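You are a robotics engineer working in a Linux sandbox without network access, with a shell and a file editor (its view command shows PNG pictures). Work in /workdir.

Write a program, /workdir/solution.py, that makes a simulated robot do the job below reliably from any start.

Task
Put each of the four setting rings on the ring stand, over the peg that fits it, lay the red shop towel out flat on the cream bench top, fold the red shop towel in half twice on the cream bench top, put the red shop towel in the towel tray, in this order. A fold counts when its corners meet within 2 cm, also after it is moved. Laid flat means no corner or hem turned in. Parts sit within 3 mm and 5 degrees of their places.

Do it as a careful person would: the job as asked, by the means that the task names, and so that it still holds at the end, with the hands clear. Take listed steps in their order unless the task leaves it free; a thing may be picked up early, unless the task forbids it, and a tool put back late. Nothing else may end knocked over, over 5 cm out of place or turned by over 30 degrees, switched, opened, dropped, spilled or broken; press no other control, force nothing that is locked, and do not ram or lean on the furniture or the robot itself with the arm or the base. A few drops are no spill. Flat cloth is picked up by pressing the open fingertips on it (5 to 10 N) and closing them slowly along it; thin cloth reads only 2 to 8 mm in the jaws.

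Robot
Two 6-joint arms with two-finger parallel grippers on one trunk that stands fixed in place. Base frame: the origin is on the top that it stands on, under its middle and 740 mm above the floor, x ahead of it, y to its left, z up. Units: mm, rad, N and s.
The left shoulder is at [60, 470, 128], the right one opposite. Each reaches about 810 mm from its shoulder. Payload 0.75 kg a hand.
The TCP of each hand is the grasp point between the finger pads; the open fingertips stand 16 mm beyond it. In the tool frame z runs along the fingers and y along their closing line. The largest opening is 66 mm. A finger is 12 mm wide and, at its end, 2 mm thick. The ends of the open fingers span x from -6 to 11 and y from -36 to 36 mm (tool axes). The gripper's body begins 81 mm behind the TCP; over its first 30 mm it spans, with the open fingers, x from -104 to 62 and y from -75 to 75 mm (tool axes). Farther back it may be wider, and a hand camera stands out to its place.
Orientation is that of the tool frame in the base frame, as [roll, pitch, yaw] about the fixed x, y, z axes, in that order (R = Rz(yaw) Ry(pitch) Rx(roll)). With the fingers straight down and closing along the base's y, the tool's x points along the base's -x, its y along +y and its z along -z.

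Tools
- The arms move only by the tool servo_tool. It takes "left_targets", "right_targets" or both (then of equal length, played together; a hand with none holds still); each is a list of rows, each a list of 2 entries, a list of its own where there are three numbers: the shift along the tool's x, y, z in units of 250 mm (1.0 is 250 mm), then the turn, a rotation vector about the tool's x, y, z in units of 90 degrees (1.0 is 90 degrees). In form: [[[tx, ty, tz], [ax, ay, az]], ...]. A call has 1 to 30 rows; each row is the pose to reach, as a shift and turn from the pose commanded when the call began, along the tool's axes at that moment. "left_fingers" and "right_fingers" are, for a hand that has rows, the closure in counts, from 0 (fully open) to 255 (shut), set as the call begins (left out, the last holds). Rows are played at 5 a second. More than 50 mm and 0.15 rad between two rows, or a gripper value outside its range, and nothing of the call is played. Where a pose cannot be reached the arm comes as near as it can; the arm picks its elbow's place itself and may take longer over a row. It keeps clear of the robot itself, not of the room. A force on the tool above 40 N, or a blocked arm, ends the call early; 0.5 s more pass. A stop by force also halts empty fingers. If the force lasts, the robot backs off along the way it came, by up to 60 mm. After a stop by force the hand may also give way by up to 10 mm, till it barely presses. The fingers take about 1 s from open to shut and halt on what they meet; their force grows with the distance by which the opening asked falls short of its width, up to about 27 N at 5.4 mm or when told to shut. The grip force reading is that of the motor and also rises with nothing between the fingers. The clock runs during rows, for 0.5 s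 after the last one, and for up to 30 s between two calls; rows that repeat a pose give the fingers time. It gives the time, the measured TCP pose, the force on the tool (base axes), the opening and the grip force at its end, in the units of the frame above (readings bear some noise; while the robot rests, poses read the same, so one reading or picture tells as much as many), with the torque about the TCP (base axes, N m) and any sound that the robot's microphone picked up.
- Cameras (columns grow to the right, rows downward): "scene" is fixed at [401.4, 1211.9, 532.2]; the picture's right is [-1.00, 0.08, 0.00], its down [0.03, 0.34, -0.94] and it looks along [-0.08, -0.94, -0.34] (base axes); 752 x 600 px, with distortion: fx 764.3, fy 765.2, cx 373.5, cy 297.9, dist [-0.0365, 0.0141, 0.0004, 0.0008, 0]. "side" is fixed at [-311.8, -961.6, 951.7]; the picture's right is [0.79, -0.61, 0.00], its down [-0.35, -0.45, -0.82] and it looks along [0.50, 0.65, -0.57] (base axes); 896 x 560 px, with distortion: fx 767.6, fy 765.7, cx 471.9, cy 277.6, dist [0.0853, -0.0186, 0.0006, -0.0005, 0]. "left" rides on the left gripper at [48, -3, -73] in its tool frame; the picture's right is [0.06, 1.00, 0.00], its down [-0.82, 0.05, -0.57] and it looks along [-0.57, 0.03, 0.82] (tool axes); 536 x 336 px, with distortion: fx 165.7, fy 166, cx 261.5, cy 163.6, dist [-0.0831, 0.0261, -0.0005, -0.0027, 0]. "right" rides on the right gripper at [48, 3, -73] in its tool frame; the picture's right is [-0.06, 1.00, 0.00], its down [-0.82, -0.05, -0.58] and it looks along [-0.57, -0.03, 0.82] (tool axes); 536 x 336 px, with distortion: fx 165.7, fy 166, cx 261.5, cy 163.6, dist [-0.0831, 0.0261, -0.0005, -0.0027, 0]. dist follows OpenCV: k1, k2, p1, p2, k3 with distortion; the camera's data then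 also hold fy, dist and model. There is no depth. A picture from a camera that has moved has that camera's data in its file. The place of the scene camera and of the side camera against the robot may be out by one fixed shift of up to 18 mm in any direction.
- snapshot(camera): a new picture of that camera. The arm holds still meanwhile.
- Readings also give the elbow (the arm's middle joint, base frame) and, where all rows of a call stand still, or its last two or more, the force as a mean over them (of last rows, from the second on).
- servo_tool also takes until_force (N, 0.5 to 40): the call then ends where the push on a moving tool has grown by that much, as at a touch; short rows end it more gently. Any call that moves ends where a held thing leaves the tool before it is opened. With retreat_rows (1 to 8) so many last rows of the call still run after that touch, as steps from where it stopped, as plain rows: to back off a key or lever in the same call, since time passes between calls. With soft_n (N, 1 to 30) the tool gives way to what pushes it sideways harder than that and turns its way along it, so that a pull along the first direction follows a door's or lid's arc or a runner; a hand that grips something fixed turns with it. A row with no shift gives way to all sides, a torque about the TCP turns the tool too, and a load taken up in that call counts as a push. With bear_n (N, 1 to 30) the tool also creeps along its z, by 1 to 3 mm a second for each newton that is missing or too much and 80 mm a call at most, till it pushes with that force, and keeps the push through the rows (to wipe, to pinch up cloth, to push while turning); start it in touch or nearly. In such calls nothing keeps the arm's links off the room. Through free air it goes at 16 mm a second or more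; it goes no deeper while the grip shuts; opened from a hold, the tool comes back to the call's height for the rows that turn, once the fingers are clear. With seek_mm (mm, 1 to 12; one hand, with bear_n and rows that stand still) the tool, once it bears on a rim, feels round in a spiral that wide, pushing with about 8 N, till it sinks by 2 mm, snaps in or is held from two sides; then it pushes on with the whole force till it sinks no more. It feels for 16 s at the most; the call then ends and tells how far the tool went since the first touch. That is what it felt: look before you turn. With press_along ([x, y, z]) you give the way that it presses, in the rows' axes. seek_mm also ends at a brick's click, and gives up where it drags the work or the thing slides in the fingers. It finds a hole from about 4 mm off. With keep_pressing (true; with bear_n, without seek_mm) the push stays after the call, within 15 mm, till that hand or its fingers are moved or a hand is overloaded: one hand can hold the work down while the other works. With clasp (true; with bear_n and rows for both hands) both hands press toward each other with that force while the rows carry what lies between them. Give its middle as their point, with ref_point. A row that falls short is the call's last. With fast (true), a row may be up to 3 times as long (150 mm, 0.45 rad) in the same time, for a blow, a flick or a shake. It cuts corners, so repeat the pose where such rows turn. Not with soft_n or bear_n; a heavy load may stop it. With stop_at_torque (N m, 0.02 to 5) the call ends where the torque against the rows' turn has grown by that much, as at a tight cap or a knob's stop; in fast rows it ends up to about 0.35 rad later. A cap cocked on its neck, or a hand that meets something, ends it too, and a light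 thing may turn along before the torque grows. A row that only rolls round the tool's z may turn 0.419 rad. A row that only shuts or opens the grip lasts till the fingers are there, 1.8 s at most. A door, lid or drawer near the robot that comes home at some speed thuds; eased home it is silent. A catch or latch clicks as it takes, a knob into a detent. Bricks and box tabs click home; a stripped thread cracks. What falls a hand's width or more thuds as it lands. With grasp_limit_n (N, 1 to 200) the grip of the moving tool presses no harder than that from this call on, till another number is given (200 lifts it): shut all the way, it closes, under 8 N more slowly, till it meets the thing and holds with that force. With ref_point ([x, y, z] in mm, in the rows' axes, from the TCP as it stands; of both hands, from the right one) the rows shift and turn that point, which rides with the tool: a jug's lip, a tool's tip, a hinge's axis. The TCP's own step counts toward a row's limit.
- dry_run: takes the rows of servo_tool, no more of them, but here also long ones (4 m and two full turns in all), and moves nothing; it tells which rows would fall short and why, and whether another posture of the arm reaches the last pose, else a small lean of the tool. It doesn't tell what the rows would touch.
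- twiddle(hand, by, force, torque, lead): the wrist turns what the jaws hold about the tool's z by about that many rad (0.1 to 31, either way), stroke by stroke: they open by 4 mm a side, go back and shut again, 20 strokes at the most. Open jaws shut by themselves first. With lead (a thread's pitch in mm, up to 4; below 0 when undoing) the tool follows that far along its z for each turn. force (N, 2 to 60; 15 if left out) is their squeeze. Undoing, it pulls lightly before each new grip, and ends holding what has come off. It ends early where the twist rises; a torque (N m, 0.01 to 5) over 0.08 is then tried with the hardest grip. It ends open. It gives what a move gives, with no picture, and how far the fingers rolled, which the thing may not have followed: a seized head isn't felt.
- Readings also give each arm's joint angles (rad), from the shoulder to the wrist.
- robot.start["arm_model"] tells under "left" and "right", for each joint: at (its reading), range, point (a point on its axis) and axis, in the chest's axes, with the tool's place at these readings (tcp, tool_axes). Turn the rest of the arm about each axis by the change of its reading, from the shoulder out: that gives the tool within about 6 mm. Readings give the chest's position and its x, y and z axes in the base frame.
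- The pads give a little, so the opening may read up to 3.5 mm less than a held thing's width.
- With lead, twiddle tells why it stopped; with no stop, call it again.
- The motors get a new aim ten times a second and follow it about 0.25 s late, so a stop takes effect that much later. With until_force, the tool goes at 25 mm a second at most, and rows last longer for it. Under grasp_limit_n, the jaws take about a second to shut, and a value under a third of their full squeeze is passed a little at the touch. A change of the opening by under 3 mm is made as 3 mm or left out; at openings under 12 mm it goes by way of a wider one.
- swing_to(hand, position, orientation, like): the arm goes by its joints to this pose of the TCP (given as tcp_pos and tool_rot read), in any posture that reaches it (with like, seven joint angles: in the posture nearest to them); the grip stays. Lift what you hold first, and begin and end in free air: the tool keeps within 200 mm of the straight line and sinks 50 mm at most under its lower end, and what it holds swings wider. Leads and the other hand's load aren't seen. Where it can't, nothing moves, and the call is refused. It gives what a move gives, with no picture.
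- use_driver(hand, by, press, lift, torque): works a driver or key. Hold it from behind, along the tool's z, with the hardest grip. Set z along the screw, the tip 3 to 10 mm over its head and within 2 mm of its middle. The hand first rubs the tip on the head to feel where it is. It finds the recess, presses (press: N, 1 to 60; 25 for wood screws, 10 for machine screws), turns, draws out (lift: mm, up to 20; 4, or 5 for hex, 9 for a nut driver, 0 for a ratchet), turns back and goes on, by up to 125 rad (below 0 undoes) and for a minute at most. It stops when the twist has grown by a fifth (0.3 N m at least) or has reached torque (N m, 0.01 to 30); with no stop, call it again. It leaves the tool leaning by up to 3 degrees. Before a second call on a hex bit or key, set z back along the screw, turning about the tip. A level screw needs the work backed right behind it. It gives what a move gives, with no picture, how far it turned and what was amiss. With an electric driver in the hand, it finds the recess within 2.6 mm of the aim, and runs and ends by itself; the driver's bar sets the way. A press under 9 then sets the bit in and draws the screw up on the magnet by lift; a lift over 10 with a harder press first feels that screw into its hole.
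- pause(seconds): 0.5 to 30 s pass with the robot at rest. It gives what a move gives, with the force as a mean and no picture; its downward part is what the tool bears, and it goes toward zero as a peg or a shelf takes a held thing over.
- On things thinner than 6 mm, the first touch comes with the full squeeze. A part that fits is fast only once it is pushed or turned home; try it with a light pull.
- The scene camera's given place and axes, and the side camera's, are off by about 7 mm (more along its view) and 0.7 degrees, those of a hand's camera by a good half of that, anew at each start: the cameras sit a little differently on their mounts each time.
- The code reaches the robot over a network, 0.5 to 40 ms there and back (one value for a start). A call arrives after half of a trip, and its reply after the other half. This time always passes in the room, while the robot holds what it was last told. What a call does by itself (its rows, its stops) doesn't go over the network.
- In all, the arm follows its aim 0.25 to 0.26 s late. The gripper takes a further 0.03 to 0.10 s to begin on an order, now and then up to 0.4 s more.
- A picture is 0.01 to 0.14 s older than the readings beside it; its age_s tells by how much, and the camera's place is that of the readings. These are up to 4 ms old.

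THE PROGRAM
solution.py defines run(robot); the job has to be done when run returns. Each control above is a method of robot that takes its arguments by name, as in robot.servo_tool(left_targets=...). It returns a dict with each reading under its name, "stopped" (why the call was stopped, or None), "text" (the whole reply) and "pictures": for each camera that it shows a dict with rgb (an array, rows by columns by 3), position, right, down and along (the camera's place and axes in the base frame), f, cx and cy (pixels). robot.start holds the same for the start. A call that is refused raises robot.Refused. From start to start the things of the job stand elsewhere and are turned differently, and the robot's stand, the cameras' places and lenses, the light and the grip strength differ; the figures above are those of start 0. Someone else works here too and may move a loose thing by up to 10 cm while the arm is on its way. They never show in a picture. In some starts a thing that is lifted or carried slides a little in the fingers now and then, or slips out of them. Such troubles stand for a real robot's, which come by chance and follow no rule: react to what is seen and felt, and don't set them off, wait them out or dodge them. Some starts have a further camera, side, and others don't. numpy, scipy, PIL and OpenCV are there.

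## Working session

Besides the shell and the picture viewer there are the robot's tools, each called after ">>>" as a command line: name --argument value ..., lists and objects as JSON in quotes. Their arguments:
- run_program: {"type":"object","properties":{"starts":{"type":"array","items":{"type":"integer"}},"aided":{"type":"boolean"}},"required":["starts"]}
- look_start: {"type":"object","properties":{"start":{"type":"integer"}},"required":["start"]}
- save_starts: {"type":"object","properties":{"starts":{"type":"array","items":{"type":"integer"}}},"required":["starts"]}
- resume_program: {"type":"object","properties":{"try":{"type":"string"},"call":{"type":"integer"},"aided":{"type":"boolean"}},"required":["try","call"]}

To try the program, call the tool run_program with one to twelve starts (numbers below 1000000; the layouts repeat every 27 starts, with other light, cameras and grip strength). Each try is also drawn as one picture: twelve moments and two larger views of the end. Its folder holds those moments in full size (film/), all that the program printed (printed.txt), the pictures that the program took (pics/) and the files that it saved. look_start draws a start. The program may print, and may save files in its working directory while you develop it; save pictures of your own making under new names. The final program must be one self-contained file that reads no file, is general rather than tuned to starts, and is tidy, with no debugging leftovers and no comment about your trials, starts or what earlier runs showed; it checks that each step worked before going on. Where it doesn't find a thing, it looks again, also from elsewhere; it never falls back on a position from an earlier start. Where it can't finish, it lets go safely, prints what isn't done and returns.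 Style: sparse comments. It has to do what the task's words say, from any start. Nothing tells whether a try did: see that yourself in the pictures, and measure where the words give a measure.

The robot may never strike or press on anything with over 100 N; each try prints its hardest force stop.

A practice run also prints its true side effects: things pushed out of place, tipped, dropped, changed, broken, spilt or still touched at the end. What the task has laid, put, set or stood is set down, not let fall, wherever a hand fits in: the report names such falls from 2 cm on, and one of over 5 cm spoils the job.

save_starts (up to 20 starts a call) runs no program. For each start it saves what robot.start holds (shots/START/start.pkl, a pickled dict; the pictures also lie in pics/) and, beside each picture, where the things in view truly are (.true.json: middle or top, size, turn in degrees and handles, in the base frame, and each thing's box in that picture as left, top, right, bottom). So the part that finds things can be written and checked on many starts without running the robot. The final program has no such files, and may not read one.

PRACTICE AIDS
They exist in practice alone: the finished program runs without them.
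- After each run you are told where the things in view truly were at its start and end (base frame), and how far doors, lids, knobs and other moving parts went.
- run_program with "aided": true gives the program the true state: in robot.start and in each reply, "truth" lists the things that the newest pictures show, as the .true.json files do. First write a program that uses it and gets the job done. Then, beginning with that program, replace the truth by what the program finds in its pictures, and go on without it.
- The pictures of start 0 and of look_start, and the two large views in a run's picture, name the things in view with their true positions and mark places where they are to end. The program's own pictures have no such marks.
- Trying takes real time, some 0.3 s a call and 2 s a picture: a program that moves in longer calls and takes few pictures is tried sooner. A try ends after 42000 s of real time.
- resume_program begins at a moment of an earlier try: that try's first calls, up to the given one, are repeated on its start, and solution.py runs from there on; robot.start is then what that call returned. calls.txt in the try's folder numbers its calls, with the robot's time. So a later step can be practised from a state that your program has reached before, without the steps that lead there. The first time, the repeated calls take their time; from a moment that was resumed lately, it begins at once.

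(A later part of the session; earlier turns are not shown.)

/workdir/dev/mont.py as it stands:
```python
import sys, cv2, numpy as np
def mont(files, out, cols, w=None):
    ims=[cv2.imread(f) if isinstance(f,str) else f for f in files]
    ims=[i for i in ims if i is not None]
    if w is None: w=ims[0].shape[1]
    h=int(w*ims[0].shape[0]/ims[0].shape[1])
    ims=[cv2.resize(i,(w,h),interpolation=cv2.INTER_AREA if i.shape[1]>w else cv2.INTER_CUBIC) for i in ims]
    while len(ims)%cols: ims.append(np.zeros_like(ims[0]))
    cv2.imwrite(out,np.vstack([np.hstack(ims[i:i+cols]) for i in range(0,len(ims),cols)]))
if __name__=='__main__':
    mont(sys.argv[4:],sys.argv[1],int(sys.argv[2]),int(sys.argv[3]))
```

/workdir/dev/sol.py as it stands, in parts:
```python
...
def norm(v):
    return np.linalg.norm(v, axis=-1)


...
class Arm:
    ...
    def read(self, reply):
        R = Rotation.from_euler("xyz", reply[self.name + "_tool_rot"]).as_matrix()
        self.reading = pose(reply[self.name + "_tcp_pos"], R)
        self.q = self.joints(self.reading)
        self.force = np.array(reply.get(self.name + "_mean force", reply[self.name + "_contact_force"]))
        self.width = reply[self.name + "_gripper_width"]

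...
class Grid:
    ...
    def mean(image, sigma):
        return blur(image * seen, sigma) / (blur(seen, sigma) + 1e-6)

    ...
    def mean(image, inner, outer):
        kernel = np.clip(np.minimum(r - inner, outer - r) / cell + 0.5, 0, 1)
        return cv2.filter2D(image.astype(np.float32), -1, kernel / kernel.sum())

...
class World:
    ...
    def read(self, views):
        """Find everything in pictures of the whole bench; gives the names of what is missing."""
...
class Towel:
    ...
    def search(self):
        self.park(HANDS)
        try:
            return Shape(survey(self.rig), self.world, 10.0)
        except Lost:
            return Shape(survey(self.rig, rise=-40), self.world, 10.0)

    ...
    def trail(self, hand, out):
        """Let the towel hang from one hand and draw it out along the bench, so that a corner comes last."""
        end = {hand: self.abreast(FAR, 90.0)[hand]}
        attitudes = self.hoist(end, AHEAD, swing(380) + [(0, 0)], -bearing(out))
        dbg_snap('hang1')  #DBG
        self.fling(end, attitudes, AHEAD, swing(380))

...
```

```bash
cd /workdir && python3 dev/seq.py 128 2>&1 | cut -c1-1500
```

```text
128_start121 !missed the small ring .24 | U327 .21 !stopped in row 4 (lef .21 | U360 .31 !stopped in row 4 (lef .18 | U393 .19 !the towel is out of r .19 | U414 .39 .33 | U448 .41 | U483 .24 !the towel is out of r .24 | U503 .22 !the towel is out of r .22 | U523 .19 !the towel is out of r .17 | U544 .24 !the towel is out of r .25 | U567 .27 !the towel is out of r .19 | U590 .22 !stopped in row 4 (rig .15 !miss .15 | U635 .28 | U671 .34 | U705 .32 [728 1358s] FAILED time [743 1382s] END ['the towel laid flat', 'the towel folded twice', 'the towel in the tray']
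128_start122 !stopped in row 7 (lef .24 | U284 .41 .52 | U319 .32 .48 | L352 t02 .52 | L376 t13 .41 | U399 .36 .55 | L431 t01 .65 | L455 t03 .55 | U479 .32 .47 | L512 t13 .47 | U536 .31 | U570 .29 .40 | U607 .21 !the towel is out of r .21 | U627 .36 .54 | L671 t01 .84 | L695 t01 1.0 (B9/23/7 .3 .4 .2) | untuck0 76 [53.88 32.55]@716 1.0 (B6/21/7 .3 .5 .2) | square [[21.0, 58.0], [-18.0, -20.0]]@740 1.0 (B6/20/6 .4 .4 .1) | square [[-1.0, 27.0], [5.0, -7.0]]@757 .98 (B6/22/7 .3 .1 .1) | untuck0 68 [60.73 45.95]@774 1.0 (B1/18/6 .3 .2 .1) | square [[7.0, 40.0], [-8.0, 5.0]]@798 1.0 (B3/16/5 .4 .3 .1) FLAT .53 | STEP1@832 [7,13,13,7] .27 | STEP2@858 [9,9,12,12] .28 | STEP3@875 [4,4,1,1] | U883 [889 1538s] FAILED time [893 1547s] END ['the towel laid flat', 'the towel folded twice', 'the towel in the tray']
128_start123 .27 | U258 .42 .54 | L292 t02 .54 | U316 .37 .64 | L360 t12 .92 | L384 t03 .84 | U407 .30 .42 !miss .42 | U453 .50 .57 | L487 t12 .91 | L511 t03 .84 | U534 .32 .53 | L570 t12 .98 (.-5 .2 .0 .-0) | square [[4.0, 19.0], [-2.0, -18.0]]@591 1.0 (.-1 .2 .0 .0) | square [[-5.0, -1.0], [4.0, 2.0]]@608 1.0 (.-1 .2 .1 .2) | square [[-1.0, 1.0], [2.0, -1.0]]@625 1.0 (.-1 .2 .1 .1) FLAT .53 | STEP1@659 [6,6,6,6] .27 | STEP2@685 [9,8,15,8] .27 | STEP3@765 [4,4,6,6] [816 1352s] END [] [ 7.3   2.05 -0.15] 21:56:52
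128_start124 !stopped in row 17 (le !stopped in row 6 (lef .30 | U322 .39 .63 | L357 t03 1.0 (.4 .6 .-1 B3/14/6) | square [[-14.0, 36.0], [11.0, -9.0]]@378 1.0 (.4 .2 .-1 B2/15/7) FLAT .53 | STEP1@412 [9,9,7,7] .27 | STEP2@438 [4,6,16,4] .27 | STEP3@455 [1,4,13,1] .27 | U527 .19 | U545 .17 !the towel is out of r .17 | U569 .26 !the towel is out of r .23 | U592 .28 !the towel is out of r .23 !miss .22 | U624 .26 .51 | L659 t01 .94 (B11/6/5 A23/2/4 .1 B6/12/5) | square [[-12.0, 9.0], [30.0, -8.0]]@680 .90 (.5 B24/4/3 .1 B4/11/3) | L706 t23 .92 !stopped (left hand):  .87 .92 | L749 t01 .93 | L773 t23 1.0 (.3 A14/1/1 .1 .1) | square [[-20.0, 4.0], [-6.0, -6.0]]@797 1.0 (.3 .2 .0 .2) FLAT .53 | STEP1@831 [8,3,3,8] .27 | STEP2@857 [10,10,15,10] .27 | STEP3@874 [2,6,6,2] [889 1439s] END [] [ 4.24  8.9  -0.01] 21:58:40
128_start125 !stopped in row 7 (rig !missed the large ring .23 | U317 .47 .83 | L356 t23 1.0 (.-1 .2 .2 A53/3/12) | untuck3 92 [50.42 58.77]@377 .96 (.1 .1 .2 B55/4/14) | square [[-8.0, 76.0], [16.0, 8.0]]@407 .96 (.0 .-0 .1 A58/3/15) | untuck3 100 [56.46 39.8 ]@424 .96 (.0 .1 .2 A53/3/12) | square [[9.0, 48.0], [-10.0, -7.0]]@448 .99 (.1 .1 .2 A49/3/13) | untuck3 82 [72.57 64.26]@465 .98 (.1 .1 .2 A50/3/11) | square [[-26.0, 1.0], [27.0, 22.0]]@489 1.0 (.2 .1 .1 A50/2/12) | untuck3 86 [74.67 66.1 ]@506 1.0 (.2 .2 .2 A50/3/12) | square [[4.0, 54.0], [0.0, 31.0]]@530 .99 (.2 .1 .2 A52/3/12) | untuck3 92 [56.86 41.44]@547 .99 (.2 .1 .1 A52/3/12) | L580 t23 1.0 (.-3 .0 .2 .4) | square [[-14.0, -6.0], [9.0, 9.0]]@601 1.0 (.-0 .0 .1 .3) FLAT .52 | STEP1@635 [7,5,5,7] .25 | STEP2@661 [8,17,8,10] | U669 .17 !the towel is out of r .21 | U690 .46 .72 | L729 t03 .99 (B10/12/6 .2 A15/1/-1 .3) | square [[-1.0, 9.0], [3.0, -10.0]]@750 1.0 (B7/11/6 .2 .1 .2) FLAT .53 | STEP1@784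 [9,9,7,7] .26 | STEP2@810 [17,14,8,8] .27 | STEP3@890 [8,11,4,4] [905 1365s] END [] [ 1.95 10.34  0.  ] 21:52:13
128_start126 !stopped in row 5 (lef !the large ring doesn' .21 | U327 .29 .67 | L373 t23 .92 | L397 t01 .86 | L421 t23 1.0 (.-1 .7 .3 A51/1/12) | untuck3 98 [79.82 63.41]@442 .94 (.-2 A17/1/6 .2 A58/2/16) | square [[21.0, 37.0], [29.0, -28.0]]@466 .95 (.-1 .1 .3 A59/2/15) | untuck3 106 [51.37 41.44]@483 .94 (.-2 .2 .3 A54/2/13) | square [[7.0, 76.0], [36.0, -18.0]]@507 .95 (.-1 .2 .2 A59/2/13) | untuck3 106 [54.3  49.85]@524 .90 (.-2 .2 .3 A54/2/13) | square [[-40.0, 8.0], [49.0, 37.0]]@548 .99 (.1 .2 .2 A56/2/18) | untuck3 90 [74.3 61.9]@565 .87 (.1 A33/1/3 .3 A47/2/13) | square [[63.0, 70.0], [16.0, 21.0]]@592 .97 (.-0 .2 .3 A56/2/14) | untuck3 102 [53.39 44.2 ]@609 .90 (.-0 .2 .3 A52/2/13) | L642 t23 1.0 (.-3 A14/1/6 .2 A53/2/14) | untuck3 98 [78.68 62.06]@663 .90 (.-3 A18/1/6 .5 A50/2/12) | square [[25.0, 87.0], [49.0, -34.0]]@687 .94 (.-1 .1 .3 A58/2/14) | untuck3 104 [49.78 43.42]@704 .93 (.-1 .2 A13/1/2 A54/2/13) | square [[-36.0, -3.0], [24.0, 5.0]]@728 .99 (.1 .2 .3 A53/3/16) | untuck3 94 [60.25 36.01]@745 .95 (.1 .2 .2 A41/1/10) | square [[59.0, 16.0], [-2.0, 39.0]]@769 .97 (.0 .2 .2 A44/2/10) | untuck3 84 [57.63 48.5 ]@786 .88 (.0 .2 A22/1/3 A33/2/9) | square [[16.0, 108.0], [47.0, -17.0]]@810 .98 (.0 .2 .3 A46/2/10) | untuck3 88 [52.9  47.99]@827 .86 (.1 .3 A18/1/4 A32/2/9) | L863 t23 [872 1331s] FAILED time [880 1346s] END ['the towel laid flat', 'the towel folded twice', 'the towel in the tray']
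128_start127 .24 | U296 .29 .50 | L331 t12 .54 | U354 .46 | L389 t03 1.0 (.3 A16/3/4 .5 .4) FLAT .53 | STEP1@427 [4,4,2,2] .26 | STEP2@453 [1,7,2,1] .27 | STEP3@470 [2,3,2,2] .26 | U542 .16 | U560 .45 .68 | L593 t12 .97 (B4/13/5 .2 .3 .0) | square [[11.0, 21.0], [14.0, -10.0]]@614 1.0 (.2 .2 .3 .0) | square [[0.0, 8.0], [2.0, -11.0]]@631 1.0 (.2 .2 .3 .0) FLAT .53 | STEP1@665 [24,24,17,17] !miss .52 | L688 t13 .55 | U712 .46 .74 | L746 t23 1.0 (.3 .3 .4 .2) FLAT .53 | STEP1@784 [5,5,5,5] .27 | STEP2@810 [12,34,4,4] .28 | STEP3@827 [8,9,4,4] [842 1372s] END [] [5.69 4.81 0.  ] 21:58:13
128_start128 !missed the tiny ring .23 | U319 .35 .61 | L355 t23 .99 (.4 .1 .1 A34/1/14) | untuck3 80 [75.21 48.26]@376 .96 (.4 .1 .1 A22/1/9) | square [[2.0, 71.0], [34.0, -3.0]]@400 .99 (.3 .0 .1 A24/1/10) | untuck3 60 [46.32 43.55]@417 .99 (.4 .1 .2 A22/1/10) | square [[0.0, 6.0], [27.0, 4.0]]@441 1.0 (.4 .1 .2 A20/1/10) | untuck3 52 [57.64 39.24]@458 1.0 (.4 .0 .2 A17/1/9) | square [[-9.0, 1.0], [25.0, 15.0]]@482 1.0 (.3 .1 .2 A17/1/9) | untuck3 48 [55.48 38.29]@499 .98 (.3 .1 .1 A19/1/8) | square [[-19.0, 11.0], [58.0, 55.0]]@523 .99 (.4 .2 .2 A15/1/9) | untuck3 44 [50.8  38.21]@540 1.0 (.3 .1 .1 A17/1/9) | L573 t23 1.0 (.4 .1 .2 A23/1/9) | untuck3 60 [56.93 37.25]@594 .95 (.4 .1 .2 A15/1/9) | square [[-30.0, 2.0], [46.0, 28.0]]@618 .99 (.3 .0 .2 A13/1/9) | untuck3 42 [49.64 34.09]@635 1.0 (.3 .0 .2 A16/1/9) | square [[11.0, 33.0], [31.0, -3.0]]@659 1.0 (.4 .1 .2 A17/1/9) | untuck3 50 [43.   37.36]@676 .97 (.4 .1 .2 .1) | square [[-23.0, 12.0], [54.0, 47.0]]@700 .98 (.4 .1 .2 .0) | square [[14.0, 3.0], [-3.0, 1.0]]@717 1.0 (.3 .2 .2 .0) FLAT .53 | STEP1@751 [14,13,13,14] .26 | STEP2@777 [10,20,15,10] .27 | STEP3@794 [3,12,12,3] [809 1184s] END [] [5.53 7.14 0.04] 21:42:33
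128_start129 .26 | U307 .29 .59 !miss .59 | L357 t12 .99 (.2 A85/1/29 .1 B53/4/12) | untuck1 124 [ 79.77 -50.79]@378 .99 (.1 A86/1/30 .1 B53/5/13) | square [[-23.0, -29.0], [41.0, -58.0]]@402 .94 (.2 B85/4/18 A14/1/1 A38/1/16) | untuck1 122 [50.47  0.  ]@419 .92 (.1 A85/1/27 A17/1/1 A40/1/16) | square [[-13.0, 25.0], [20.0, -27.0]]@443 .90 (A26/1/3 B88/4/22 A15/1/1 B40/4/14) | L469 t12 1.0 (.4 .1 .1 A32/1/11) | untuck3 76 [ 0.   32.23]@490 .96 (.4 .1 A13/1/1 A23/1/9) | square [[42.0, -2.0], [-36.0, 27.0]]@514 1.0 (.3 .1 .3 A21/1/10) | untuck3 54 [-0.55 47.21]@531 .96 (.3 .1 A14/1/3 A21/1/11) | square [[5.0, 12.0], [-3.0, -22.0]]@558 1.0 (.4 .2 .2 A20/1/12) | untuck3 54 [-22.46  28.34]@575 .94 (.4 .2 A14/1/3 A25/1/11) | square [[17.0, 6.0], [-16.0, -11.0]]@602 1.0 (.3 .2 .3 A22/1/11) | untuck3 60 [-14.21  18.57]@619 .94 (.3 .1 A15/1/3 A22/1/10) | square [[18.0, 8.0], [-14.0, -11.0]]@646 1.0 (.3 .2 .3 A20/1/11) | untuck3 54 [-13.92  15.75]@663 .87 (.3 A25/1/2 A20/1/3 A14/1/10) | L699 t03 .96 (A13/2/3 A14/1/1 A19/1/1 A33/2/11) | untuck3 72 [-91.44  48.8 ]@720 .95 (.3 .1 A18/1/2 A20/1/10) | square [[42.0, -11.0], [-34.0, 15.0]]@744 .99 (.3 .1 A16/1/3 A18/1/10) | untuck3 48 [-52.79  44.14]@761 .94 (.3 A13/1/1 A19/1/3 A22/1/10) | square [[34.0, -13.0], [-30.0, 0.0]]@785 1.0 (.2 .1 A14/1/3 A21/1/10) | untuck3 52 [-52.76  44.52]@802 .97 (.3 A13/1/1 A16/1/3 A20/1/9) | square [[38.0, 2.0], [-38.0, 37.0]]@826 .98 (.3 .1 A14/1/2 A17/1/10) | untuck3 44 [-59.78  41.95]@843 .96 (.2 .1 A19/1
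128_start130 !missed the tiny ring !the middle ring doesn !the large ring doesn' .22 | U336 .29 .49 | L373 t23 1.0 (.4 B18/4/4 .2 .7) | square [[14.0, -1.0], [-13.0, -1.0]]@397 1.0 (.3 .3 .2 .4) FLAT .53 | STEP1@431 [13,8,8,13] .28 | STEP2@457 [7,91,7,23] | U465 .17 !the towel is out of r .18 !miss .19 | U498 .38 .54 | U531 .41 .46 | L565 t12 .93 | L592 t03 .89 | L616 t12 .87 | L640 t03 1.0 (.1 .0 .3 B23/15/9) | untuck3 68 [-89.11 -26.7 ]@664 .85 (.1 .1 .3 B8/14/5) | square [[5.0, -27.0], [-4.0, -83.0]]@691 .97 (.2 .2 .3 B9/14/6) | square [[-6.0, 9.0], [14.0, -7.0]]@711 1.0 (.1 .2 .3 B10/14/7) | square [[2.0, 1.0], [-7.0, -4.0]]@731 1.0 (.2 .1 .2 B9/14/7) FLAT .52 | STEP1@768 [5,5,13,13] .26 | STEP2@794 [9,8,8,27] .28 | STEP3@811 [4,4,3,3] [815 1346s] END [] [-0.1 -0.1 -0. ] 21:56:17
128_start131 !stopped in row 6 (lef !the small ring has mo .25 | U293 .32 .39 | U328 .34 | U365 .22 !the towel is out of r .19 | U388 .19 !the towel is out of r .21 | U408 .23 !the towel is out of r .27 | U429 .34 | U464 .30 .53 !miss .55 | L513 t01 .98 (.2 .2 B12/7/3 A33/1/11) | untuck3 54 [ 0.   10.99]@534 .92 (.2 .2 .4 A39/1/17) | square [[23.0, 35.0], [-18.0, 24.0]]@558 .98 (.3 .2 .2 A33/1/17) | untuck3 56 [ 0.   48.16]@575 .94 (.2 .2 .2 A34/1/17) | square [[19.0, -1.0], [-13.0, -10.0]]@602 .99 (.3 .2 .2 A31/1/16) | untuck3 70 [-23.03  43.4 ]@619 .95 (.3 .2 B12/6/3 A35/1/16) | square [[32.0, -9.0], [-22.0, 4.0]]@646 .99 (.3 .2 .3 A28/1/13) | untuck3 72 [-37.27  20.46]@663 .95 (.2 .2 .3 A22/1/9) | square [[30.0, -2.0], [-22.0, 8.0]]@690 .99 (.3 .1 .3 A19/1/9) | untuck3 54 [-44.6   45.75]@707 .95 (.3 .2 B11/6/4 A25/1/11) | L743 t23 .89 | L767 t01 .88 | L791 t23 .99 (A14/1/-1 .2 .1 A45/1/13) | untuck3 84 [-83.02  56.59]@815 .87 (.0 .1 B13/4/-3 A33/1/13) | square [[-25.0, 56.0], [-7.0, 6.0]]@839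 .95 (.2 .1 .2 A40/1/12) | untuck3 74 [-70.33  59.4 ]@856 .94 (.1 .2 .2 A44/1/13) | square [[31.0, -3.0], [-15.0, 2.0]]@883 .99 (.2 .1 .2 A41/1/13) | untuck3 76 [-24.18  24.46]@900 1.0 (.2 .1 .1 A41/1/13) | square [[-23.0, 22.0], [-11.0, 9.0]]@924 .98 (.3 .1 .3 A39/1/14) | untuck3 74 [-70.77  54.32]@944 .95 (.2 .1 .3 A33/1/16) | square [[22.0, 1.0], [-10.0, -7.0]]@971 .99 (.3 .2 .2 A32/1/17) | untuck3 74 [-22.31  36.69]@988 .94 (.3 A20/1/2 .2 A40/1/15) | L1024 t23 [1033 1628s] FAILED t
128_start132 !missed the tiny ring .33 | U314 .22 !the towel is out of r .28 !miss .24 | U347 .25 !the towel is out of r .23 | U367 .27 .59 | L404 t01 .97 (.1 B11/26/15 .5 A46/1/12) | untuck1 70 [65.43 65.32]@425 .91 (.1 B5/13/3 B13/8/6 B63/4/17) | square [[-11.0, 73.0], [10.0, -32.0]]@449 .91 (.1 B6/12/3 .5 A63/2/16) | L475 t03 .91 | L499 t12 .89 | L523 t03 1.0 (.2 .1 .2 A51/3/12) | untuck3 98 [ 70.12 -30.26]@544 .91 (.2 .2 .3 A59/2/15) | square [[14.0, 8.0], [-28.0, -10.0]]@571 1.0 (.3 .2 .2 A54/2/16) | untuck3 96 [ 55.22 -48.32]@588 .93 (.4 .2 .2 A54/2/13) | square [[15.0, -16.0], [30.0, -60.0]]@612 .94 (.4 .2 .2 A56/1/11) | untuck3 100 [ 47.83 -34.5 ]@629 .93 (.3 .2 .3 A51/2/10) | square [[20.0, -0.0], [-33.0, 1.0]]@656 1.0 (.3 .2 .3 A49/2/11) | untuck3 90 [ 51.95 -45.77]@673 .86 (B17/6/4 B21/4/2 B21/6/3 A47/1/11) | square [[25.0, -10.0], [44.0, -108.0]]@697 .95 (.3 .2 .3 A47/2/11) | untuck3 90 [ 50.32 -40.05]@714 .96 (.3 .1 .2 A43/2/11) | L747 t03 .98 (.3 .1 .3 A48/2/12) | untuck3 90 [ 73.84 -26.9 ]@768 .85 (B14/5/3 B17/4/1 B22/5/3 A46/1/12) | square [[12.0, -22.0], [52.0, -94.0]]@792 .96 (.3 .2 .3 A47/2/10) | untuck3 88 [ 54.12 -39.21]@809 .82 (B19/5/4 B16/4/2 B26/4/3 A46/1/13) | square [[22.0, -7.0], [48.0, -114.0]]@833 .94 (.4 .2 .3 A47/2/11) | untuck3 90 [ 52.18 -40.35]@850 .96 (.4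 .1 .3 A44/2/11) | square [[18.0, -26.0], [-31.0, -19.0]]@874 .99 (.4 .1 .4 A42/2/11) | untuck3 78 [ 73.82 -50.7 ]@891 .99 (.4 .1 .3 A44/2/10) | square [[2.0, -18.0], [22.0, -29.0]]@915 .97
```

```bash
cd /workdir && cat > dev/hem.py <<'E'
import sys,re,glob,numpy as np
for d in sorted(sum([glob.glob('runs/%s_*'%a) for a in sys.argv[1:]],[])):
    o=[]; want=False
    for l in open(d+'/log.txt').read().splitlines():
        if ' hang3 ' in l: H=np.array(eval(l.split('hang3')[1])); tr=sorted(np.argsort(H[:,2])[:2]); ld=[k for k in range(4) if k not in tr]; want=l.split()[0][1:]
        elif ' hang1 ' in l: want=False; o.append('U')
        elif 'shape area' in l and want:
            n=want; want=False; a=float(l.split()[4])
            if a<0.75: o.append('%.2f'%a); continue
            P=np.array(eval(re.search(r'true (\[\[.*\]\])',l)[1]),float); u,v=P[2,:2]-P[0,:2],P[3,:2]-P[1,:2]; face='+' if u[0]*v[1]-u[1]*v[0]>0 else '-'
            S=np.array(eval(re.search(r'corners (\[\[.*?\]\])',l)[1]),float)
            s=np.sign(P[ld,0].mean()-P[tr,0].mean())
            f=lambda ks,s:' '.join('%d:%d/%d'%(k,s*(S[np.linalg.norm(S-P[k,:2],axis=1).argmin(),0]-P[k,0]),P[k,2]) for k in ks)
            o.append('%s%s%s %.2f lead[%s] trail[%s]'%(n,face,'>' if s>0 else '<',a,f(ld,s),f(tr,-s)))
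    if o: print(d[5:],re.sub(r'(U \| )+','U | ',' | '.join(o)))
E
python3 dev/hem.py 128; grep -h "STAGE flat" runs/128_*/log.txt | cut -c1-200 | head -12
```

```text
128_start121 U | U
128_start122 U | 0.52 | 0.41 | U | 0.65 | 0.55 | U | 0.47 | U | 671-< 0.84 lead[2:-2/3 3:-6/1] trail[0:5/22 1:59/1] | 695-< 1.01 lead[2:-4/1 3:-3/1] trail[0:5/23 1:-2/1] | U
128_start123 U | 0.54 | U | 360+< 0.92 lead[0:0/3 3:1/1] trail[1:22/1 2:23/1] | 384+> 0.84 lead[1:35/2 2:36/1] trail[0:-2/2 3:3/1] | U | 487+< 0.91 lead[0:-2/2 3:2/1] trail[1:30/1 2:25/1] | 511+> 0.84 lead[1:33/2 2:34/1] trail[0:-2/1 3:1/1] | U | 570+< 0.98 lead[0:-3/2 3:3/1] trail[1:-3/1 2:-9/2]
128_start124 U | 357-< 1.03 lead[1:-3/1 2:-6/2] trail[0:-1/1 3:7/14] | U | 659-< 0.95 lead[2:-1/1 3:0/12] trail[0:3/6 1:29/2] | 706-> 0.92 lead[0:-2/4 1:26/10] trail[2:-1/1 3:1/10] | 749-< 0.93 lead[2:3/10 3:25/1] trail[0:1/4 1:-2/1] | 773-> 1.00 lead[0:2/1 1:-2/1] trail[2:0/1 3:-2/4]
128_start125 U | 356+< 1.00 lead[0:-5/1 1:-7/1] trail[2:0/1 3:30/3] | 580+< 1.00 lead[0:-5/2 1:-6/1] trail[2:0/1 3:-1/1] | U | 729+< 0.99 lead[1:-6/1 2:-7/1] trail[0:7/12 3:0/1]
128_start126 U | 373+< 0.92 lead[0:1/1 1:-7/1] trail[2:26/1 3:27/1] | 397+> 0.86 lead[2:31/1 3:40/1] trail[0:1/1 1:-1/1] | 421+< 1.02 lead[0:1/2 1:2/1] trail[2:-8/1 3:15/1] | 642+< 1.00 lead[0:2/2 1:2/1] trail[2:-7/1 3:14/2]
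128_start127 U | 0.54 | U | 389-< 1.01 lead[1:-6/3 2:-6/1] trail[0:-1/1 3:-2/2] | U | 593+< 0.98 lead[0:-1/13 3:-3/2] trail[1:1/1 2:2/8] | 0.55 | U | 746+< 1.02 lead[0:1/6 1:-3/2] trail[2:2/6 3:-2/1]
128_start128 U | 355+< 1.01 lead[0:3/6 1:-3/1] trail[2:1/1 3:21/1] | 573+< 1.03 lead[0:3/6 1:-4/2] trail[2:0/1 3:7/1]
128_start129 U | 357+< 1.00 lead[0:5/1 3:24/4] trail[1:31/1 2:-5/1] | 469+< 1.02 lead[0:9/7 3:12/1] trail[1:-9/1 2:-4/1] | 699+> 0.96 lead[1:-10/1 2:-3/1] trail[0:5/2 3:17/2]
128_start130 U | 373+< 1.01 lead[0:2/2 1:6/4] trail[2:-8/1 3:2/1] | U | 565-< 0.92 lead[0:2/5 3:-5/1] trail[1:-4/1 2:-8/1] | 592-> 0.89 lead[1:-5/1 2:-5/1] trail[0:31/1 3:34/1] | 616-< 0.87 lead[0:47/1 3:8/1] trail[1:-3/1 2:-5/1] | 640-> 1.00 lead[1:-7/1 2:-5/1] trail[0:-1/1 3:14/15]
128_start131 U | 513-< 0.98 lead[2:0/7 3:10/1] trail[0:-1/1 1:-1/1] | 743-> 0.89 lead[0:0/1 1:-1/1] trail[2:29/1 3:18/11] | 767-< 0.88 lead[2:27/1 3:-3/10] trail[0:1/1 1:-2/1] | 791-> 0.98 lead[0:3/1 1:-1/1] trail[2:-2/1 3:14/1]
128_start132 U | 404+< 0.99 lead[2:4/5 3:22/1] trail[0:-4/3 1:7/26] | 475+< 0.91 lead[1:0/2 2:-1/4] trail[0:26/1 3:20/1] | 499+> 0.89 lead[0:33/1 3:28/2] trail[1:1/2 2:0/4] | 523+< 1.01 lead[1:2/6 2:-1/3] trail[0:-4/4 3:24/3] | 747+< 0.98 lead[1:0/3 2:2/6] trail[0:-3/5 3:10/2] | U
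[815 1395s] STAGE flat near [302, 302, 310, 312] max 438 open 0.98 | seen [308, 311, 308, 311] lacks 9 strays 7 area 1.015 | [[422, 167, 16], [412, -134, 1], [102, -132, 1], [111, 182, 1]]
[642 1079s] STAGE flat near [313, 313, 313, 314] max 446 open 0.99 | seen [312, 309, 309, 312] lacks 2 strays 2 area 1.025 | [[111, -109, 1], [424, -111, 1], [431, 202, 2], [117, 205, 1]]
[395 606s] STAGE flat near [310, 310, 313, 312] max 445 open 0.99 | seen [309, 311, 312, 315] lacks 8 strays 4 area 1.031 | [[414, -123, 1], [104, -140, 1], [92, 174, 1], [404, 189, 15]]
[814 1305s] STAGE flat near [310, 308, 308, 310] max 439 open 0.99 | seen [312, 309, 308, 316] lacks 5 strays 4 area 1.026 | [[543, 188, 1], [544, -124, 1], [236, -126, 1], [233, 186, 3]]
[618 898s] STAGE flat near [311, 311, 313, 312] max 445 open 0.99 | seen [313, 312, 307, 314] lacks 5 strays 6 area 1.030 | [[106, 197, 1], [113, -114, 1], [428, -110, 1], [418, 203, 1]]
[767 1154s] STAGE flat near [311, 312, 312, 311] max 441 open 0.99 | seen [312, 311, 312, 313] lacks 8 strays 4 area 1.032 | [[414, 199, 11], [102, 204, 1], [98, -109, 3], [410, -112, 1]]
[410 652s] STAGE flat near [312, 282, 282, 306] max 432 open 0.96 | seen [313, 301, 304, 318] lacks 12 strays 8 area 1.007 | [[400, -144, 1], [90, -111, 3], [105, 171, 1], [411, 168, 2]]
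[648 1018s] STAGE flat near [311, 311, 311, 312] max 444 open 0.99 | seen [311, 310, 311, 309] lacks 4 strays 4 area 1.025 | [[92, -135, 6], [403, -140, 1], [414, 171, 8], [102, 179, 1]]
[767 1236s] STAGE flat near [302, 309, 309, 302] max 438 open 0.99 | seen [312, 303, 313, 314] lacks 5 strays 7 area 1.022 | [[105, 185, 6], [100, -128, 2], [409, -129, 6], [407, 185, 1]]
[734 1052s] STAGE flat near [308, 315, 307, 307] max 443 open 0.98 | seen [305, 315, 311, 300] lacks 5 strays 6 area 1.010 | [[100, 185, 2], [94, -131, 3], [409, -125, 1], [408, 182, 1]]
[414 651s] STAGE flat near [305, 314, 311, 305] max 442 open 0.99 | seen [310, 308, 312, 312] lacks 4 strays 2 area 1.027 | [[113, 188, 2], [104, -126, 5], [418, -126, 1], [418, 185, 1]]
[751 1230s] STAGE flat near [312, 313, 303, 303] max 439 open 0.98 | seen [310, 307, 304, 310] lacks 6 strays 3 area 1.010 | [[224, 208, 1], [537, 213, 1], [537, -100, 1], [234, -104, 14]]
```

```bash
cd /workdir && ls runs/128_start121/*.png | sed 's/.*\///' | tr '\n' ' ' | cut -c1-1500; echo; sed -n '/\[32[0-9] /,/\[42[0-9] /p' runs/128_start121/log.txt | grep -v -e checkpoint -e KEEP -e hover -e pressed | cut -c1-220
```

```text
0319_shape.png 0327_hang1.png 0330_flung.png 0333_shape.png 0351_shape.png 0360_hang1.png 0363_flung.png 0366_shape.png 0384_shape.png 0393_hang1.png 0396_flung.png 0399_shape.png 0405_shape.png 0414_hang1.png 0417_flung.png 0420_shape.png 0429_hang2.png 0432_flung.png 0439_shape.png 0448_hang1.png 0451_flung.png 0454_shape.png 0464_hang2.png 0467_flung.png 0474_shape.png 0483_hang1.png 0486_flung.png 0489_shape.png 0495_shape.png 0503_hang1.png 0506_flung.png 0509_shape.png 0515_shape.png 0523_hang1.png 0526_flung.png 0529_shape.png 0535_shape.png 0544_hang1.png 0547_flung.png 0550_shape.png 0556_shape.png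 0559_shape.png 0567_hang1.png 0570_flung.png 0573_shape.png 0579_shape.png 0582_shape.png 0590_hang1.png 0593_flung.png 0596_shape.png 0614_shape.png 0626_shape.png 0635_hang1.png 0638_flung.png 0641_shape.png 0652_hang2.png 0655_flung.png 0662_shape.png 0671_hang1.png 0674_flung.png 0677_shape.png 0686_hang2.png 0689_flung.png 0696_shape.png 0705_hang1.png 0708_flung.png 0711_shape.png 0721_hang2.png 0724_flung.png film.png 

[324 487s]   shut left at [342. 357.] err [1.6 1.2 3.2] closing 1.9 lean 0.00 F 10.35 w 4.70
[325 488s]   hoist 0.79 [0.04]
[327 494s]   hang1 [[488, 57, 164], [506, 32, 83], [449, 127, 216], [491, 97, 373]]
[329 498s]   flung 6 [array([332.,  81., 193.])] 1.90
[330 498s]   flung [[342, 112, 15], [294, 104, 1], [284, 139, 1], [341, 118, 148]]
[333 505s] shape area 0.21 len [119, 164, 142, 175] bow [15, 30, 7, 11] corners [[474, 180], [321, 118], [387, -8], [539, 80]] | true [[378, 93, 8], [334, 85, 1], [323, 120, 2], [521, 135, 8]] 0.22 47.00
[337 521s]   shut right at [367.  52.] err [2.2 1.8 3.6] closing -0.4 lean 0.25 F 9.94 w 5.10
[338 522s]   hoist 1.39 [0.  1.8]
[340 530s]   stretch - 150.42 165.26 [array([  6.3, -12. ,   4.4]), array([ 5.9, 11.2,  3.6])]
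[341 531s] TROUBLE stopped in row 4 (left hand): the held thing left the tool; the commanded pose is now the measured one
[351 547s] shape area 0.21 len [121, 150, 102, 153] bow [19, 23, 12, 13] corners [[325, 22], [321, -128], [422, -111], [445, 41]] | true [[380, 49, 1], [344, -84, 1], [334, -26, 12], [365, -52, 1]] 0.21 53.00
[351 547s] spread 1 area 0.21 (array([179.65, 163.33,  80.42, 197.64]), np.float64(38.15723983783036), 308.0)
[356 564s]   shut left at [373.  27.] err [1.7 1.6 2.9] closing 2.3 lean 0.00 F 9.14 w 2.70
[357 565s]   hoist -2.06 [0.1]
[360 573s]   hang1 [[434, 129, 315], [503, 65, 96], [503, 80, 119], [487, 131, 316]]
[362 576s]   flung 6 [array([330.,  80., 192.])] 1.90
[363 576s]   flung [[358, 131, 52], [279, 92, 1], [314, 112, 1], [338, 155, 89]]
[366 583s] shape area 0.31 len [117, 268, 41, 236] bow [25, 49, 3, 23] corners [[260, 31], [529, 51], [549, 88], [318, 134]] | true [[441, 129, 1], [300, 95, 1], [328, 122, 1], [456, 120, 2]] 0.29 47.00
[370 596s]   shut right at [309.  35.] err [-0.3  1.4  4.9] closing 0.7 lean 0.12 F 9.66 w 6.60
[371 597s]   hoist 1.35 [0.55 0.85]
[373 605s]   stretch - 211.66 230.01 [array([ 3.8, -7. ,  1.8]), array([5.2, 7.7, 3.3])]
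[374 607s] TROUBLE stopped in row 4 (left hand): the held thing left the tool; the commanded pose is now the measured one
[384 620s] shape area 0.18 len [60, 165, 120, 128] bow [6, 33, 10, 20] corners [[262, -16], [356, -151], [426, -53], [316, 12]] | true [[322, -56, 1], [407, -65, 6], [361, -149, 13], [317, -46, 1]] 0.19 69.00
[384 620s] spread 2 area 0.18 (array([103.53, 196.26, 158.  , 114.78]), np.float64(35.08329065088006), 308.0)
[389 634s]   shut right at [295. -77.] err [ 3.  -0.8  3.8] closing -2.1 lean 0.00 F 8.41 w 6.60
[390 635s]   hoist 2.63 [0.13]
[393 644s]   hang1 [[505, -13, 305], [460, 35, 262], [500, 63, 373], [511, 25, 268]]
[395 648s]   flung 6 [array([332., -12., 194.])] 1.90
[396 648s]   flung [[322, -53, 85], [269, -12, 52], [331, 34, 112], [359, -40, 33]]
[399 655s] shape area 0.19 len [122, 141, 78, 153] bow [19, 2, 3, 27] corners [[383, 21], [421, -116], [498, -103], [502, 51]] | true [[435, -56, 5], [414, 42, 5], [459, 68, 5], [396, -16, 1]] 0.19 63.00
[399 655s] TROUBLE the towel is out of reach
[405 664s] shape area 0.19 len [86, 132, 142, 150] bow [16, 17, 6, 19] corners [[504, 49], [373, 33], [405, -106], [535, -32]] | true [[428, -58, 6], [415, 42, 1], [465, 71, 9], [393, -14, 1]] 0.20 65.00
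[405 664s] spread 3 area 0.19 (array([111.79, 134.95, 150.69, 170.13]), np.float64(23.03440253464744), 308.0)
[410 682s]   shut right at [406. -29.] err [2.  2.3 2.2] closing 2.0 lean 0.00 F 13.31 w 5.90
[411 684s]   hoist 2.97 [0.15]
[414 693s]   hang1 [[481, 13, 382], [442, -23, 96], [457, -62, 126], [479, -7, 423]]
[416 697s]   flung 6 [array([330.,  -9., 194.])] 1.90
[417 697s]   flung [[349, -25, 164], [238, 39, 2], [252, -102, 14], [345, -6, 194]]
[420 703s] shape area 0.39 len [82, 293, 141, 255] bow [20, 38, 18, 14] corners [[508, 35], [214, 18], [259, -116], [505, -48]] | true [[484, 4, 2], [239, 28, 1], [264, -107, 12], [535, -8, 12]] 0.40 38.00
```

```bash
cd /workdir/runs/128_start121 && python3 ../../dev/mont.py /tmp/m.png 6 250 0319_shape.png 0327_hang1.png 0333_shape.png 0351_shape.png 0360_hang1.png 0366_shape.png 0384_shape.png 0393_hang1.png 0399_shape.png 0405_shape.png 0414_hang1.png 0420_shape.png 0429_hang2.png 0439_shape.png 0448_hang1.png 0454_shape.png 0464_hang2.png 0474_shape.png 0483_hang1.png 0489_shape.png 0503_hang1.png 0509_shape.png 0523_hang1.png 0529_shape.png
```

```text
(no output)
```

View /tmp/m.png

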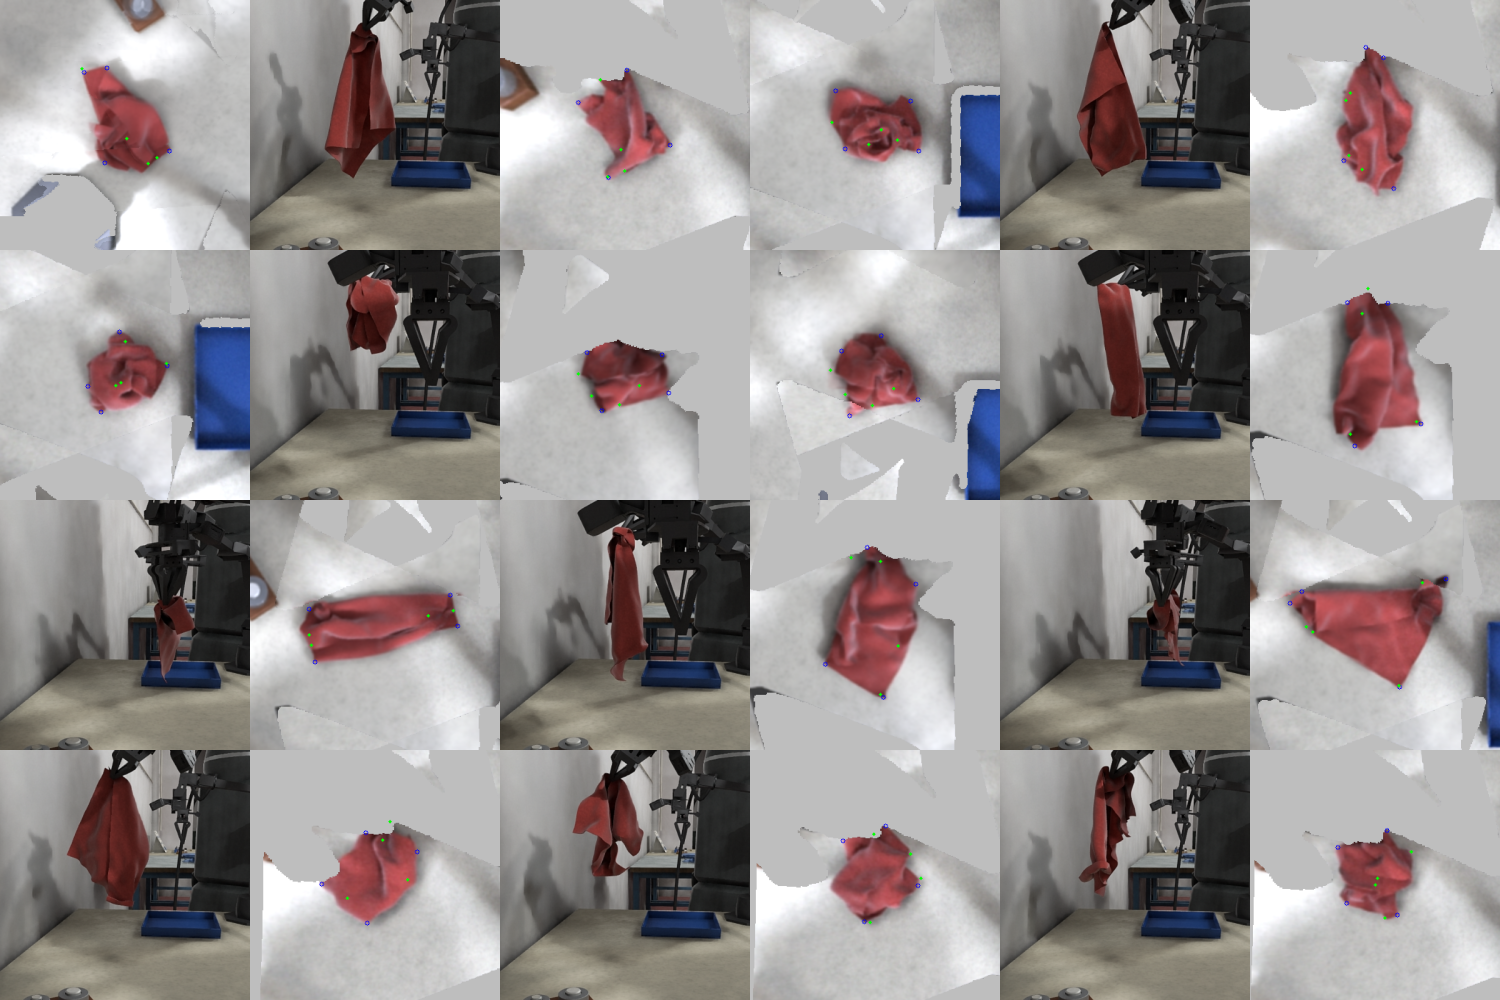

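```bash
cd /workdir && cat > dev/unf2.py <<'E'
import sys,re,glob,numpy as np
for d in sorted(sum([glob.glob('runs/%s_*'%a) for a in sys.argv[1:]],[])):
    o=[]; st=None
    for l in open(d+'/log.txt').read().splitlines():
        if ' hang1 ' in l:
            H=np.array(eval(l.split('hang1')[1])); z=np.sort(425-H[:,2]); low=H[:,2].argmin(); o.append('\n  %s hang%s'%(l.split()[0][1:],str(z.tolist()).replace(' ',''))); st=1
        elif 'shape area' in l and st==1:
            P=np.array(eval(re.search(r'true (\[\[.*\]\])',l)[1]),float); S=np.array(eval(re.search(r'corners (\[\[.*?\]\])',l)[1]),float)
            o.append('lie %d/%d'%(520-S[:,0].min(),520-P[low,0])); st=0
        elif ' hang2 ' in l: H=np.array(eval(l.split('hang2')[1])); o.append('two'+str(np.sort(275-H[:,2]).tolist()).replace(' ','')); st=2
        elif ' hang3 ' in l: o.append('L'); st=2
        elif 'shape area' in l and st==2: o.append(l.split()[4][1:]); st=0
    print(d[-3:],re.sub(r'(\.[89]\d|\.0\d)[^\n]*',r'\1 OK',' '.join(o)))
E
python3 dev/unf2.py 128
```

```text
121 
  327 hang[52,209,261,342] lie 199/186 
  360 hang[109,110,306,329] lie 260/220 
  393 hang[52,120,157,163] lie 137/106 
  414 hang[2,43,299,329] lie 306/281 two[11,49,58,166] .33 
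  448 hang[12,215,256,354] lie 298/292 two[-7,54,64,167] .41 
  483 hang[-21,52,165,243] lie 184/133 
  503 hang[42,112,119,185] lie 169/170 
  523 hang[81,122,206,265] lie 150/155 
  544 hang[2,91,269,274] lie 230/145 
  567 hang[33,186,225,301] lie 188/184 
  590 hang[43,108,122,178] lie 188/186 
  635 hang[68,73,99,172] lie 200/199 two[38,48,93,153] .28 
  671 hang[20,194,275,363] lie 332/330 two[0,62,82,133] .34 
  705 hang[97,122,311,319] lie 278/177 two[45,116,127,233]
122 
  284 hang[14,236,287,390] lie 324/357 two[24,28,74,194] .52 
  319 hang[-3,121,233,349] lie 286/241 two[31,86,136,154] .48 L .52 L .41 
  399 hang[14,207,282,323] lie 353/356 two[32,42,143,200] .55 L .65 L .55 
  479 hang[38,247,281,382] lie 335/323 two[-25,24,193,207] .47 L .47 
  536 hang[0,225,264,356] lie 285/255 two[4,67,94,145] .31 
  570 hang[60,190,284,330] lie 258/257 two[23,65,129,197] .40 
  607 hang[40,135,219,293] lie 179/141 
  627 hang[21,208,273,364] lie 308/312 two[-5,46,118,191] .54 L .84 OK
  883 hang[77,186,237,300]
123 
  258 hang[50,159,286,341] lie 276/301 two[52,72,154,170] .54 L .54 
  316 hang[43,187,313,364] lie 296/287 two[14,88,167,231] .64 L .92 OK
  407 hang[46,185,292,367] lie 329/329 two[33,68,81,167] .42 
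  453 hang[-15,258,293,411] lie 359/345 two[-4,47,194,223] .57 L .91 OK
  534 hang[73,212,227,324] lie 297/297 two[65,75,154,191] .53 L .98 OK
124 
  322 hang[37,196,295,365] lie 302/329 two[59,114,149,210] .63 L .03 OK
  527 hang[87,96,237,240] lie 171/153 
  545 hang[7,12,225,236] lie 199/50 
  569 hang[111,117,243,257] lie 203/122 
  592 hang[97,112,245,272] lie 198/171 
  624 hang[59,180,260,317] lie 253/256 two[67,124,168,173] .51 L .95 OK
125 
  317 hang[67,88,299,333] lie 294/299 two[20,70,121,265] .83 OK
  669 hang[145,148,158,172] lie 131/117 
  690 hang[89,171,297,348] lie 323/339 two[58,74,112,231] .72 L .99 OK
126 
  327 hang[27,192,280,361] lie 255/254 two[16,36,147,266] .67 L .92 OK
127 
  296 hang[96,125,295,307] lie 244/196 two[86,114,123,165] .50 L .54 
  354 hang[15,206,298,384] lie 317/320 two[14,30,36,166] .46 L .01 OK
  542 hang[86,220,235,313] lie 195/193 
  560 hang[16,233,280,369] lie 341/346 two[4,59,101,237] .68 L .98 OK
  712 hang[-9,234,282,396] lie 313/337 two[21,105,144,233] .74 L .02 OK
128 
  319 hang[48,129,268,317] lie 270/272 two[38,66,77,225] .61 L .01 OK
129 
  307 hang[68,127,283,300] lie 255/205 two[55,79,119,181] .59 L .00 OK
130 
  336 hang[52,164,261,322] lie 241/242 two[36,37,131,218] .49 L .01 OK
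  465 hang[82,105,108,120] lie 111/107 
  498 hang[34,154,310,364] lie 320/318 two[48,91,117,162] .54 
  531 hang[7,237,257,396] lie 361/372 two[26,33,70,182] .46 L .92 OK
131 
  293 hang[60,193,318,371] lie 317/321 two[44,50,59,157] .39 
  328 hang[46,179,272,360] lie 294/298 two[42,66,69,145] .34 
  365 hang[72,173,244,303] lie 179/182 
  388 hang[34,86,196,257] lie 152/82 
  408 hang[30,75,188,235] lie 186/107 
  429 hang[27,128,247,254] lie 228/166 two[7,68,78,124] .34 
  464 hang[29,164,291,349] lie 256/255 two[59,108,165,168] .53 L .98 OK
132 
  314 hang[24,100,249,269] lie 194/180 
  347 hang[94,105,113,210] lie 175/179 
  367 hang[85,154,249,272] lie 215/161 two[90,98,131,221] .59 L .99 OK
  967 hang[0,228,281,388] lie 365/373 two[9,44,108,202]
```

```bash
cd /workdir && python3 - <<'E'
import glob,numpy as np,re
for d in sorted(glob.glob('runs/128_*'))+sorted(glob.glob('runs/071_*')):
    o=[]; first=True
    for l in open(d+'/log.txt').read().splitlines():
        if 'shape area' in l and first:
            first=False; P=np.array(eval(re.search(r'true (\[\[.*\]\])',l)[1]),float); S=np.array(eval(re.search(r'corners (\[\[.*?\]\])',l)[1]),float)
            o.append('r%s z%s'%(np.linalg.norm(P[:,:2]-S.mean(0),axis=1).astype(int),P[:,2].astype(int)))
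        if ' hang1 ' in l:
            H=np.array(eval(l.split('hang1')[1])); o.append('%d>%d'%(H[:,2].argmax(),H[:,2].argmin()))
        if 'CORNERS' in l: o.append(l.split('CORNERS')[1]); break
    print(d[5:],*o)
E
ls shots | head -30 | tr '\n' ' '
```

```text
128_start121 r[ 55 122 121 114] z[ 1  7 29  1] 3>1 3>1 2>1 3>1 3>1 0>3 0>3 0>2 1>3 2>0 1>2 3>0 0>2 1>2
128_start122 r[ 37 102 101 101] z[ 1 17 18  1] 3>1 3>1 2>0 2>0 0>2 0>2 0>2 0>2  B9/23/7 .3/1/3 .5/1/4 .6/1/2
128_start123 r[ 41 104 102 103] z[ 1 18 17  1] 3>1 0>2 0>2 3>1 2>0  .9/2/-5 .5/1/2 .5/2/0 .7/1/-0
128_start124 r[ 56 102  80  76] z[ 1 24  8  1] 3>1  .4/1/4 .7/1/6 .6/2/-1 B3/14/6
128_start125 r[ 42 106 117 112] z[ 1 17 24  1] 3>1  .4/1/-1 .5/1/2 .2/1/2 A53/3/12
128_start126 r[ 50 112 111 101] z[ 1 12 10  1] 3>1  .3/2/-1 .10/1/7 .3/1/3 A51/1/12
128_start127 r[ 48 102  91  85] z[ 1 20 20  1] 3>1 3>1  .4/1/3 A16/3/4 .6/1/5 .9/2/4
128_start128 r[13 81 76 84] z[ 1 17 10  2] 3>1  .5/6/4 .9/1/1 .4/1/1 A34/1/14
128_start129 r[ 43 109  96  82] z[ 1 18 18  1] 3>1  .7/1/2 A85/1/29 .9/1/1 B53/4/12
128_start130 r[  4 109  73 107] z[ 1  1 15  1] 3>1  .9/2/4 B18/4/4 .5/1/2 .3/1/7
128_start131 r[ 34  92 110 120] z[ 1 16  2  1] 3>1 1>3 1>3 1>3 2>3 0>2 3>1  .5/1/2 .2/1/2 B12/7/3 A33/1/11
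128_start132 r[ 63 113  74  79] z[ 1 27  7  1] 0>2 3>0 1>3  .4/3/1 B11/26/15 .9/5/5 A46/1/12
071_start108 r[ 65 108  86  74] z[ 1 20  8  2] 1>2 1>3 1>3 1>3  .9/2/2 B18/8/3 .2/4/2 A38/1/14
071_start109 r[ 25  87 106  85] z[ 1 20 12  1] 3>1  .5/1/-1 .9/1/0 .3/7/3 .9/1/2
071_start110 r[ 43  98  60 104] z[ 1 25 15  1] 1>2 3>1  .6/1/2 .2/2/2 .4/1/2 .6/1/1
071_start111 r[ 42  99  85 104] z[ 1 19 21  1] 2>0 0>2  .1/1/1 A17/1/10 .1/1/2 .2/2/2
071_start112 r[ 45 106  98  75] z[ 1 18 11  1] 2>0  .6/1/2 .7/1/1 .4/1/1 B15/12/11
071_start113 r[50 99 80 75] z[ 1 24  8  1] 3>1 3>1 3>1  .9/1/2 A21/1/13 .3/6/4 .8/1/1
071_start114 r[31 87 70 91] z[ 1 18 22  1] 3>1 3>1  .4/1/3 .8/1/1 .9/2/2 .9/1/1
071_start115 r[ 56 120 122 103] z[ 1 10  7  4] 3>1  .6/1/3 A18/1/4 .5/1/1 .9/1/3
071_start116 r[ 18  75  90 137] z[ 1 17 21  1] 3>1  .6/1/-2 .0/1/2 .5/1/1 A86/1/18
071_start117 r[ 37 102 102 108] z[ 1 19 17  1] 3>2 3>1 3>1  A16/2/1 .10/1/1 A16/1/2 A62/1/14
071_start119 r[ 45 102  93  92] z[ 1 17 14  1] 3>1 1>3  B3/10/3 .5/2/2 .2/6/4 B31/4/12
071_start120 r[ 34  91  50 109] z[ 1 25 25  1] 0>3 1>3  .6/1/2 .0/1/2 .9/4/4 .2/4/2
0 1 10 11 12 13 14 15 16 17 18 19 2 20 21 22 23 24 25 26 27 28 29 3 30 31 32 33 34 35 
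```

```bash
cd /workdir/runs && python3 ../dev/mont.py /tmp/m.png 6 250 $(for d in 128_start*; do ls $d/*_shape.png | head -1; ls $d/*_hang1.png | head -1; done)
```

```text
(no output)
```

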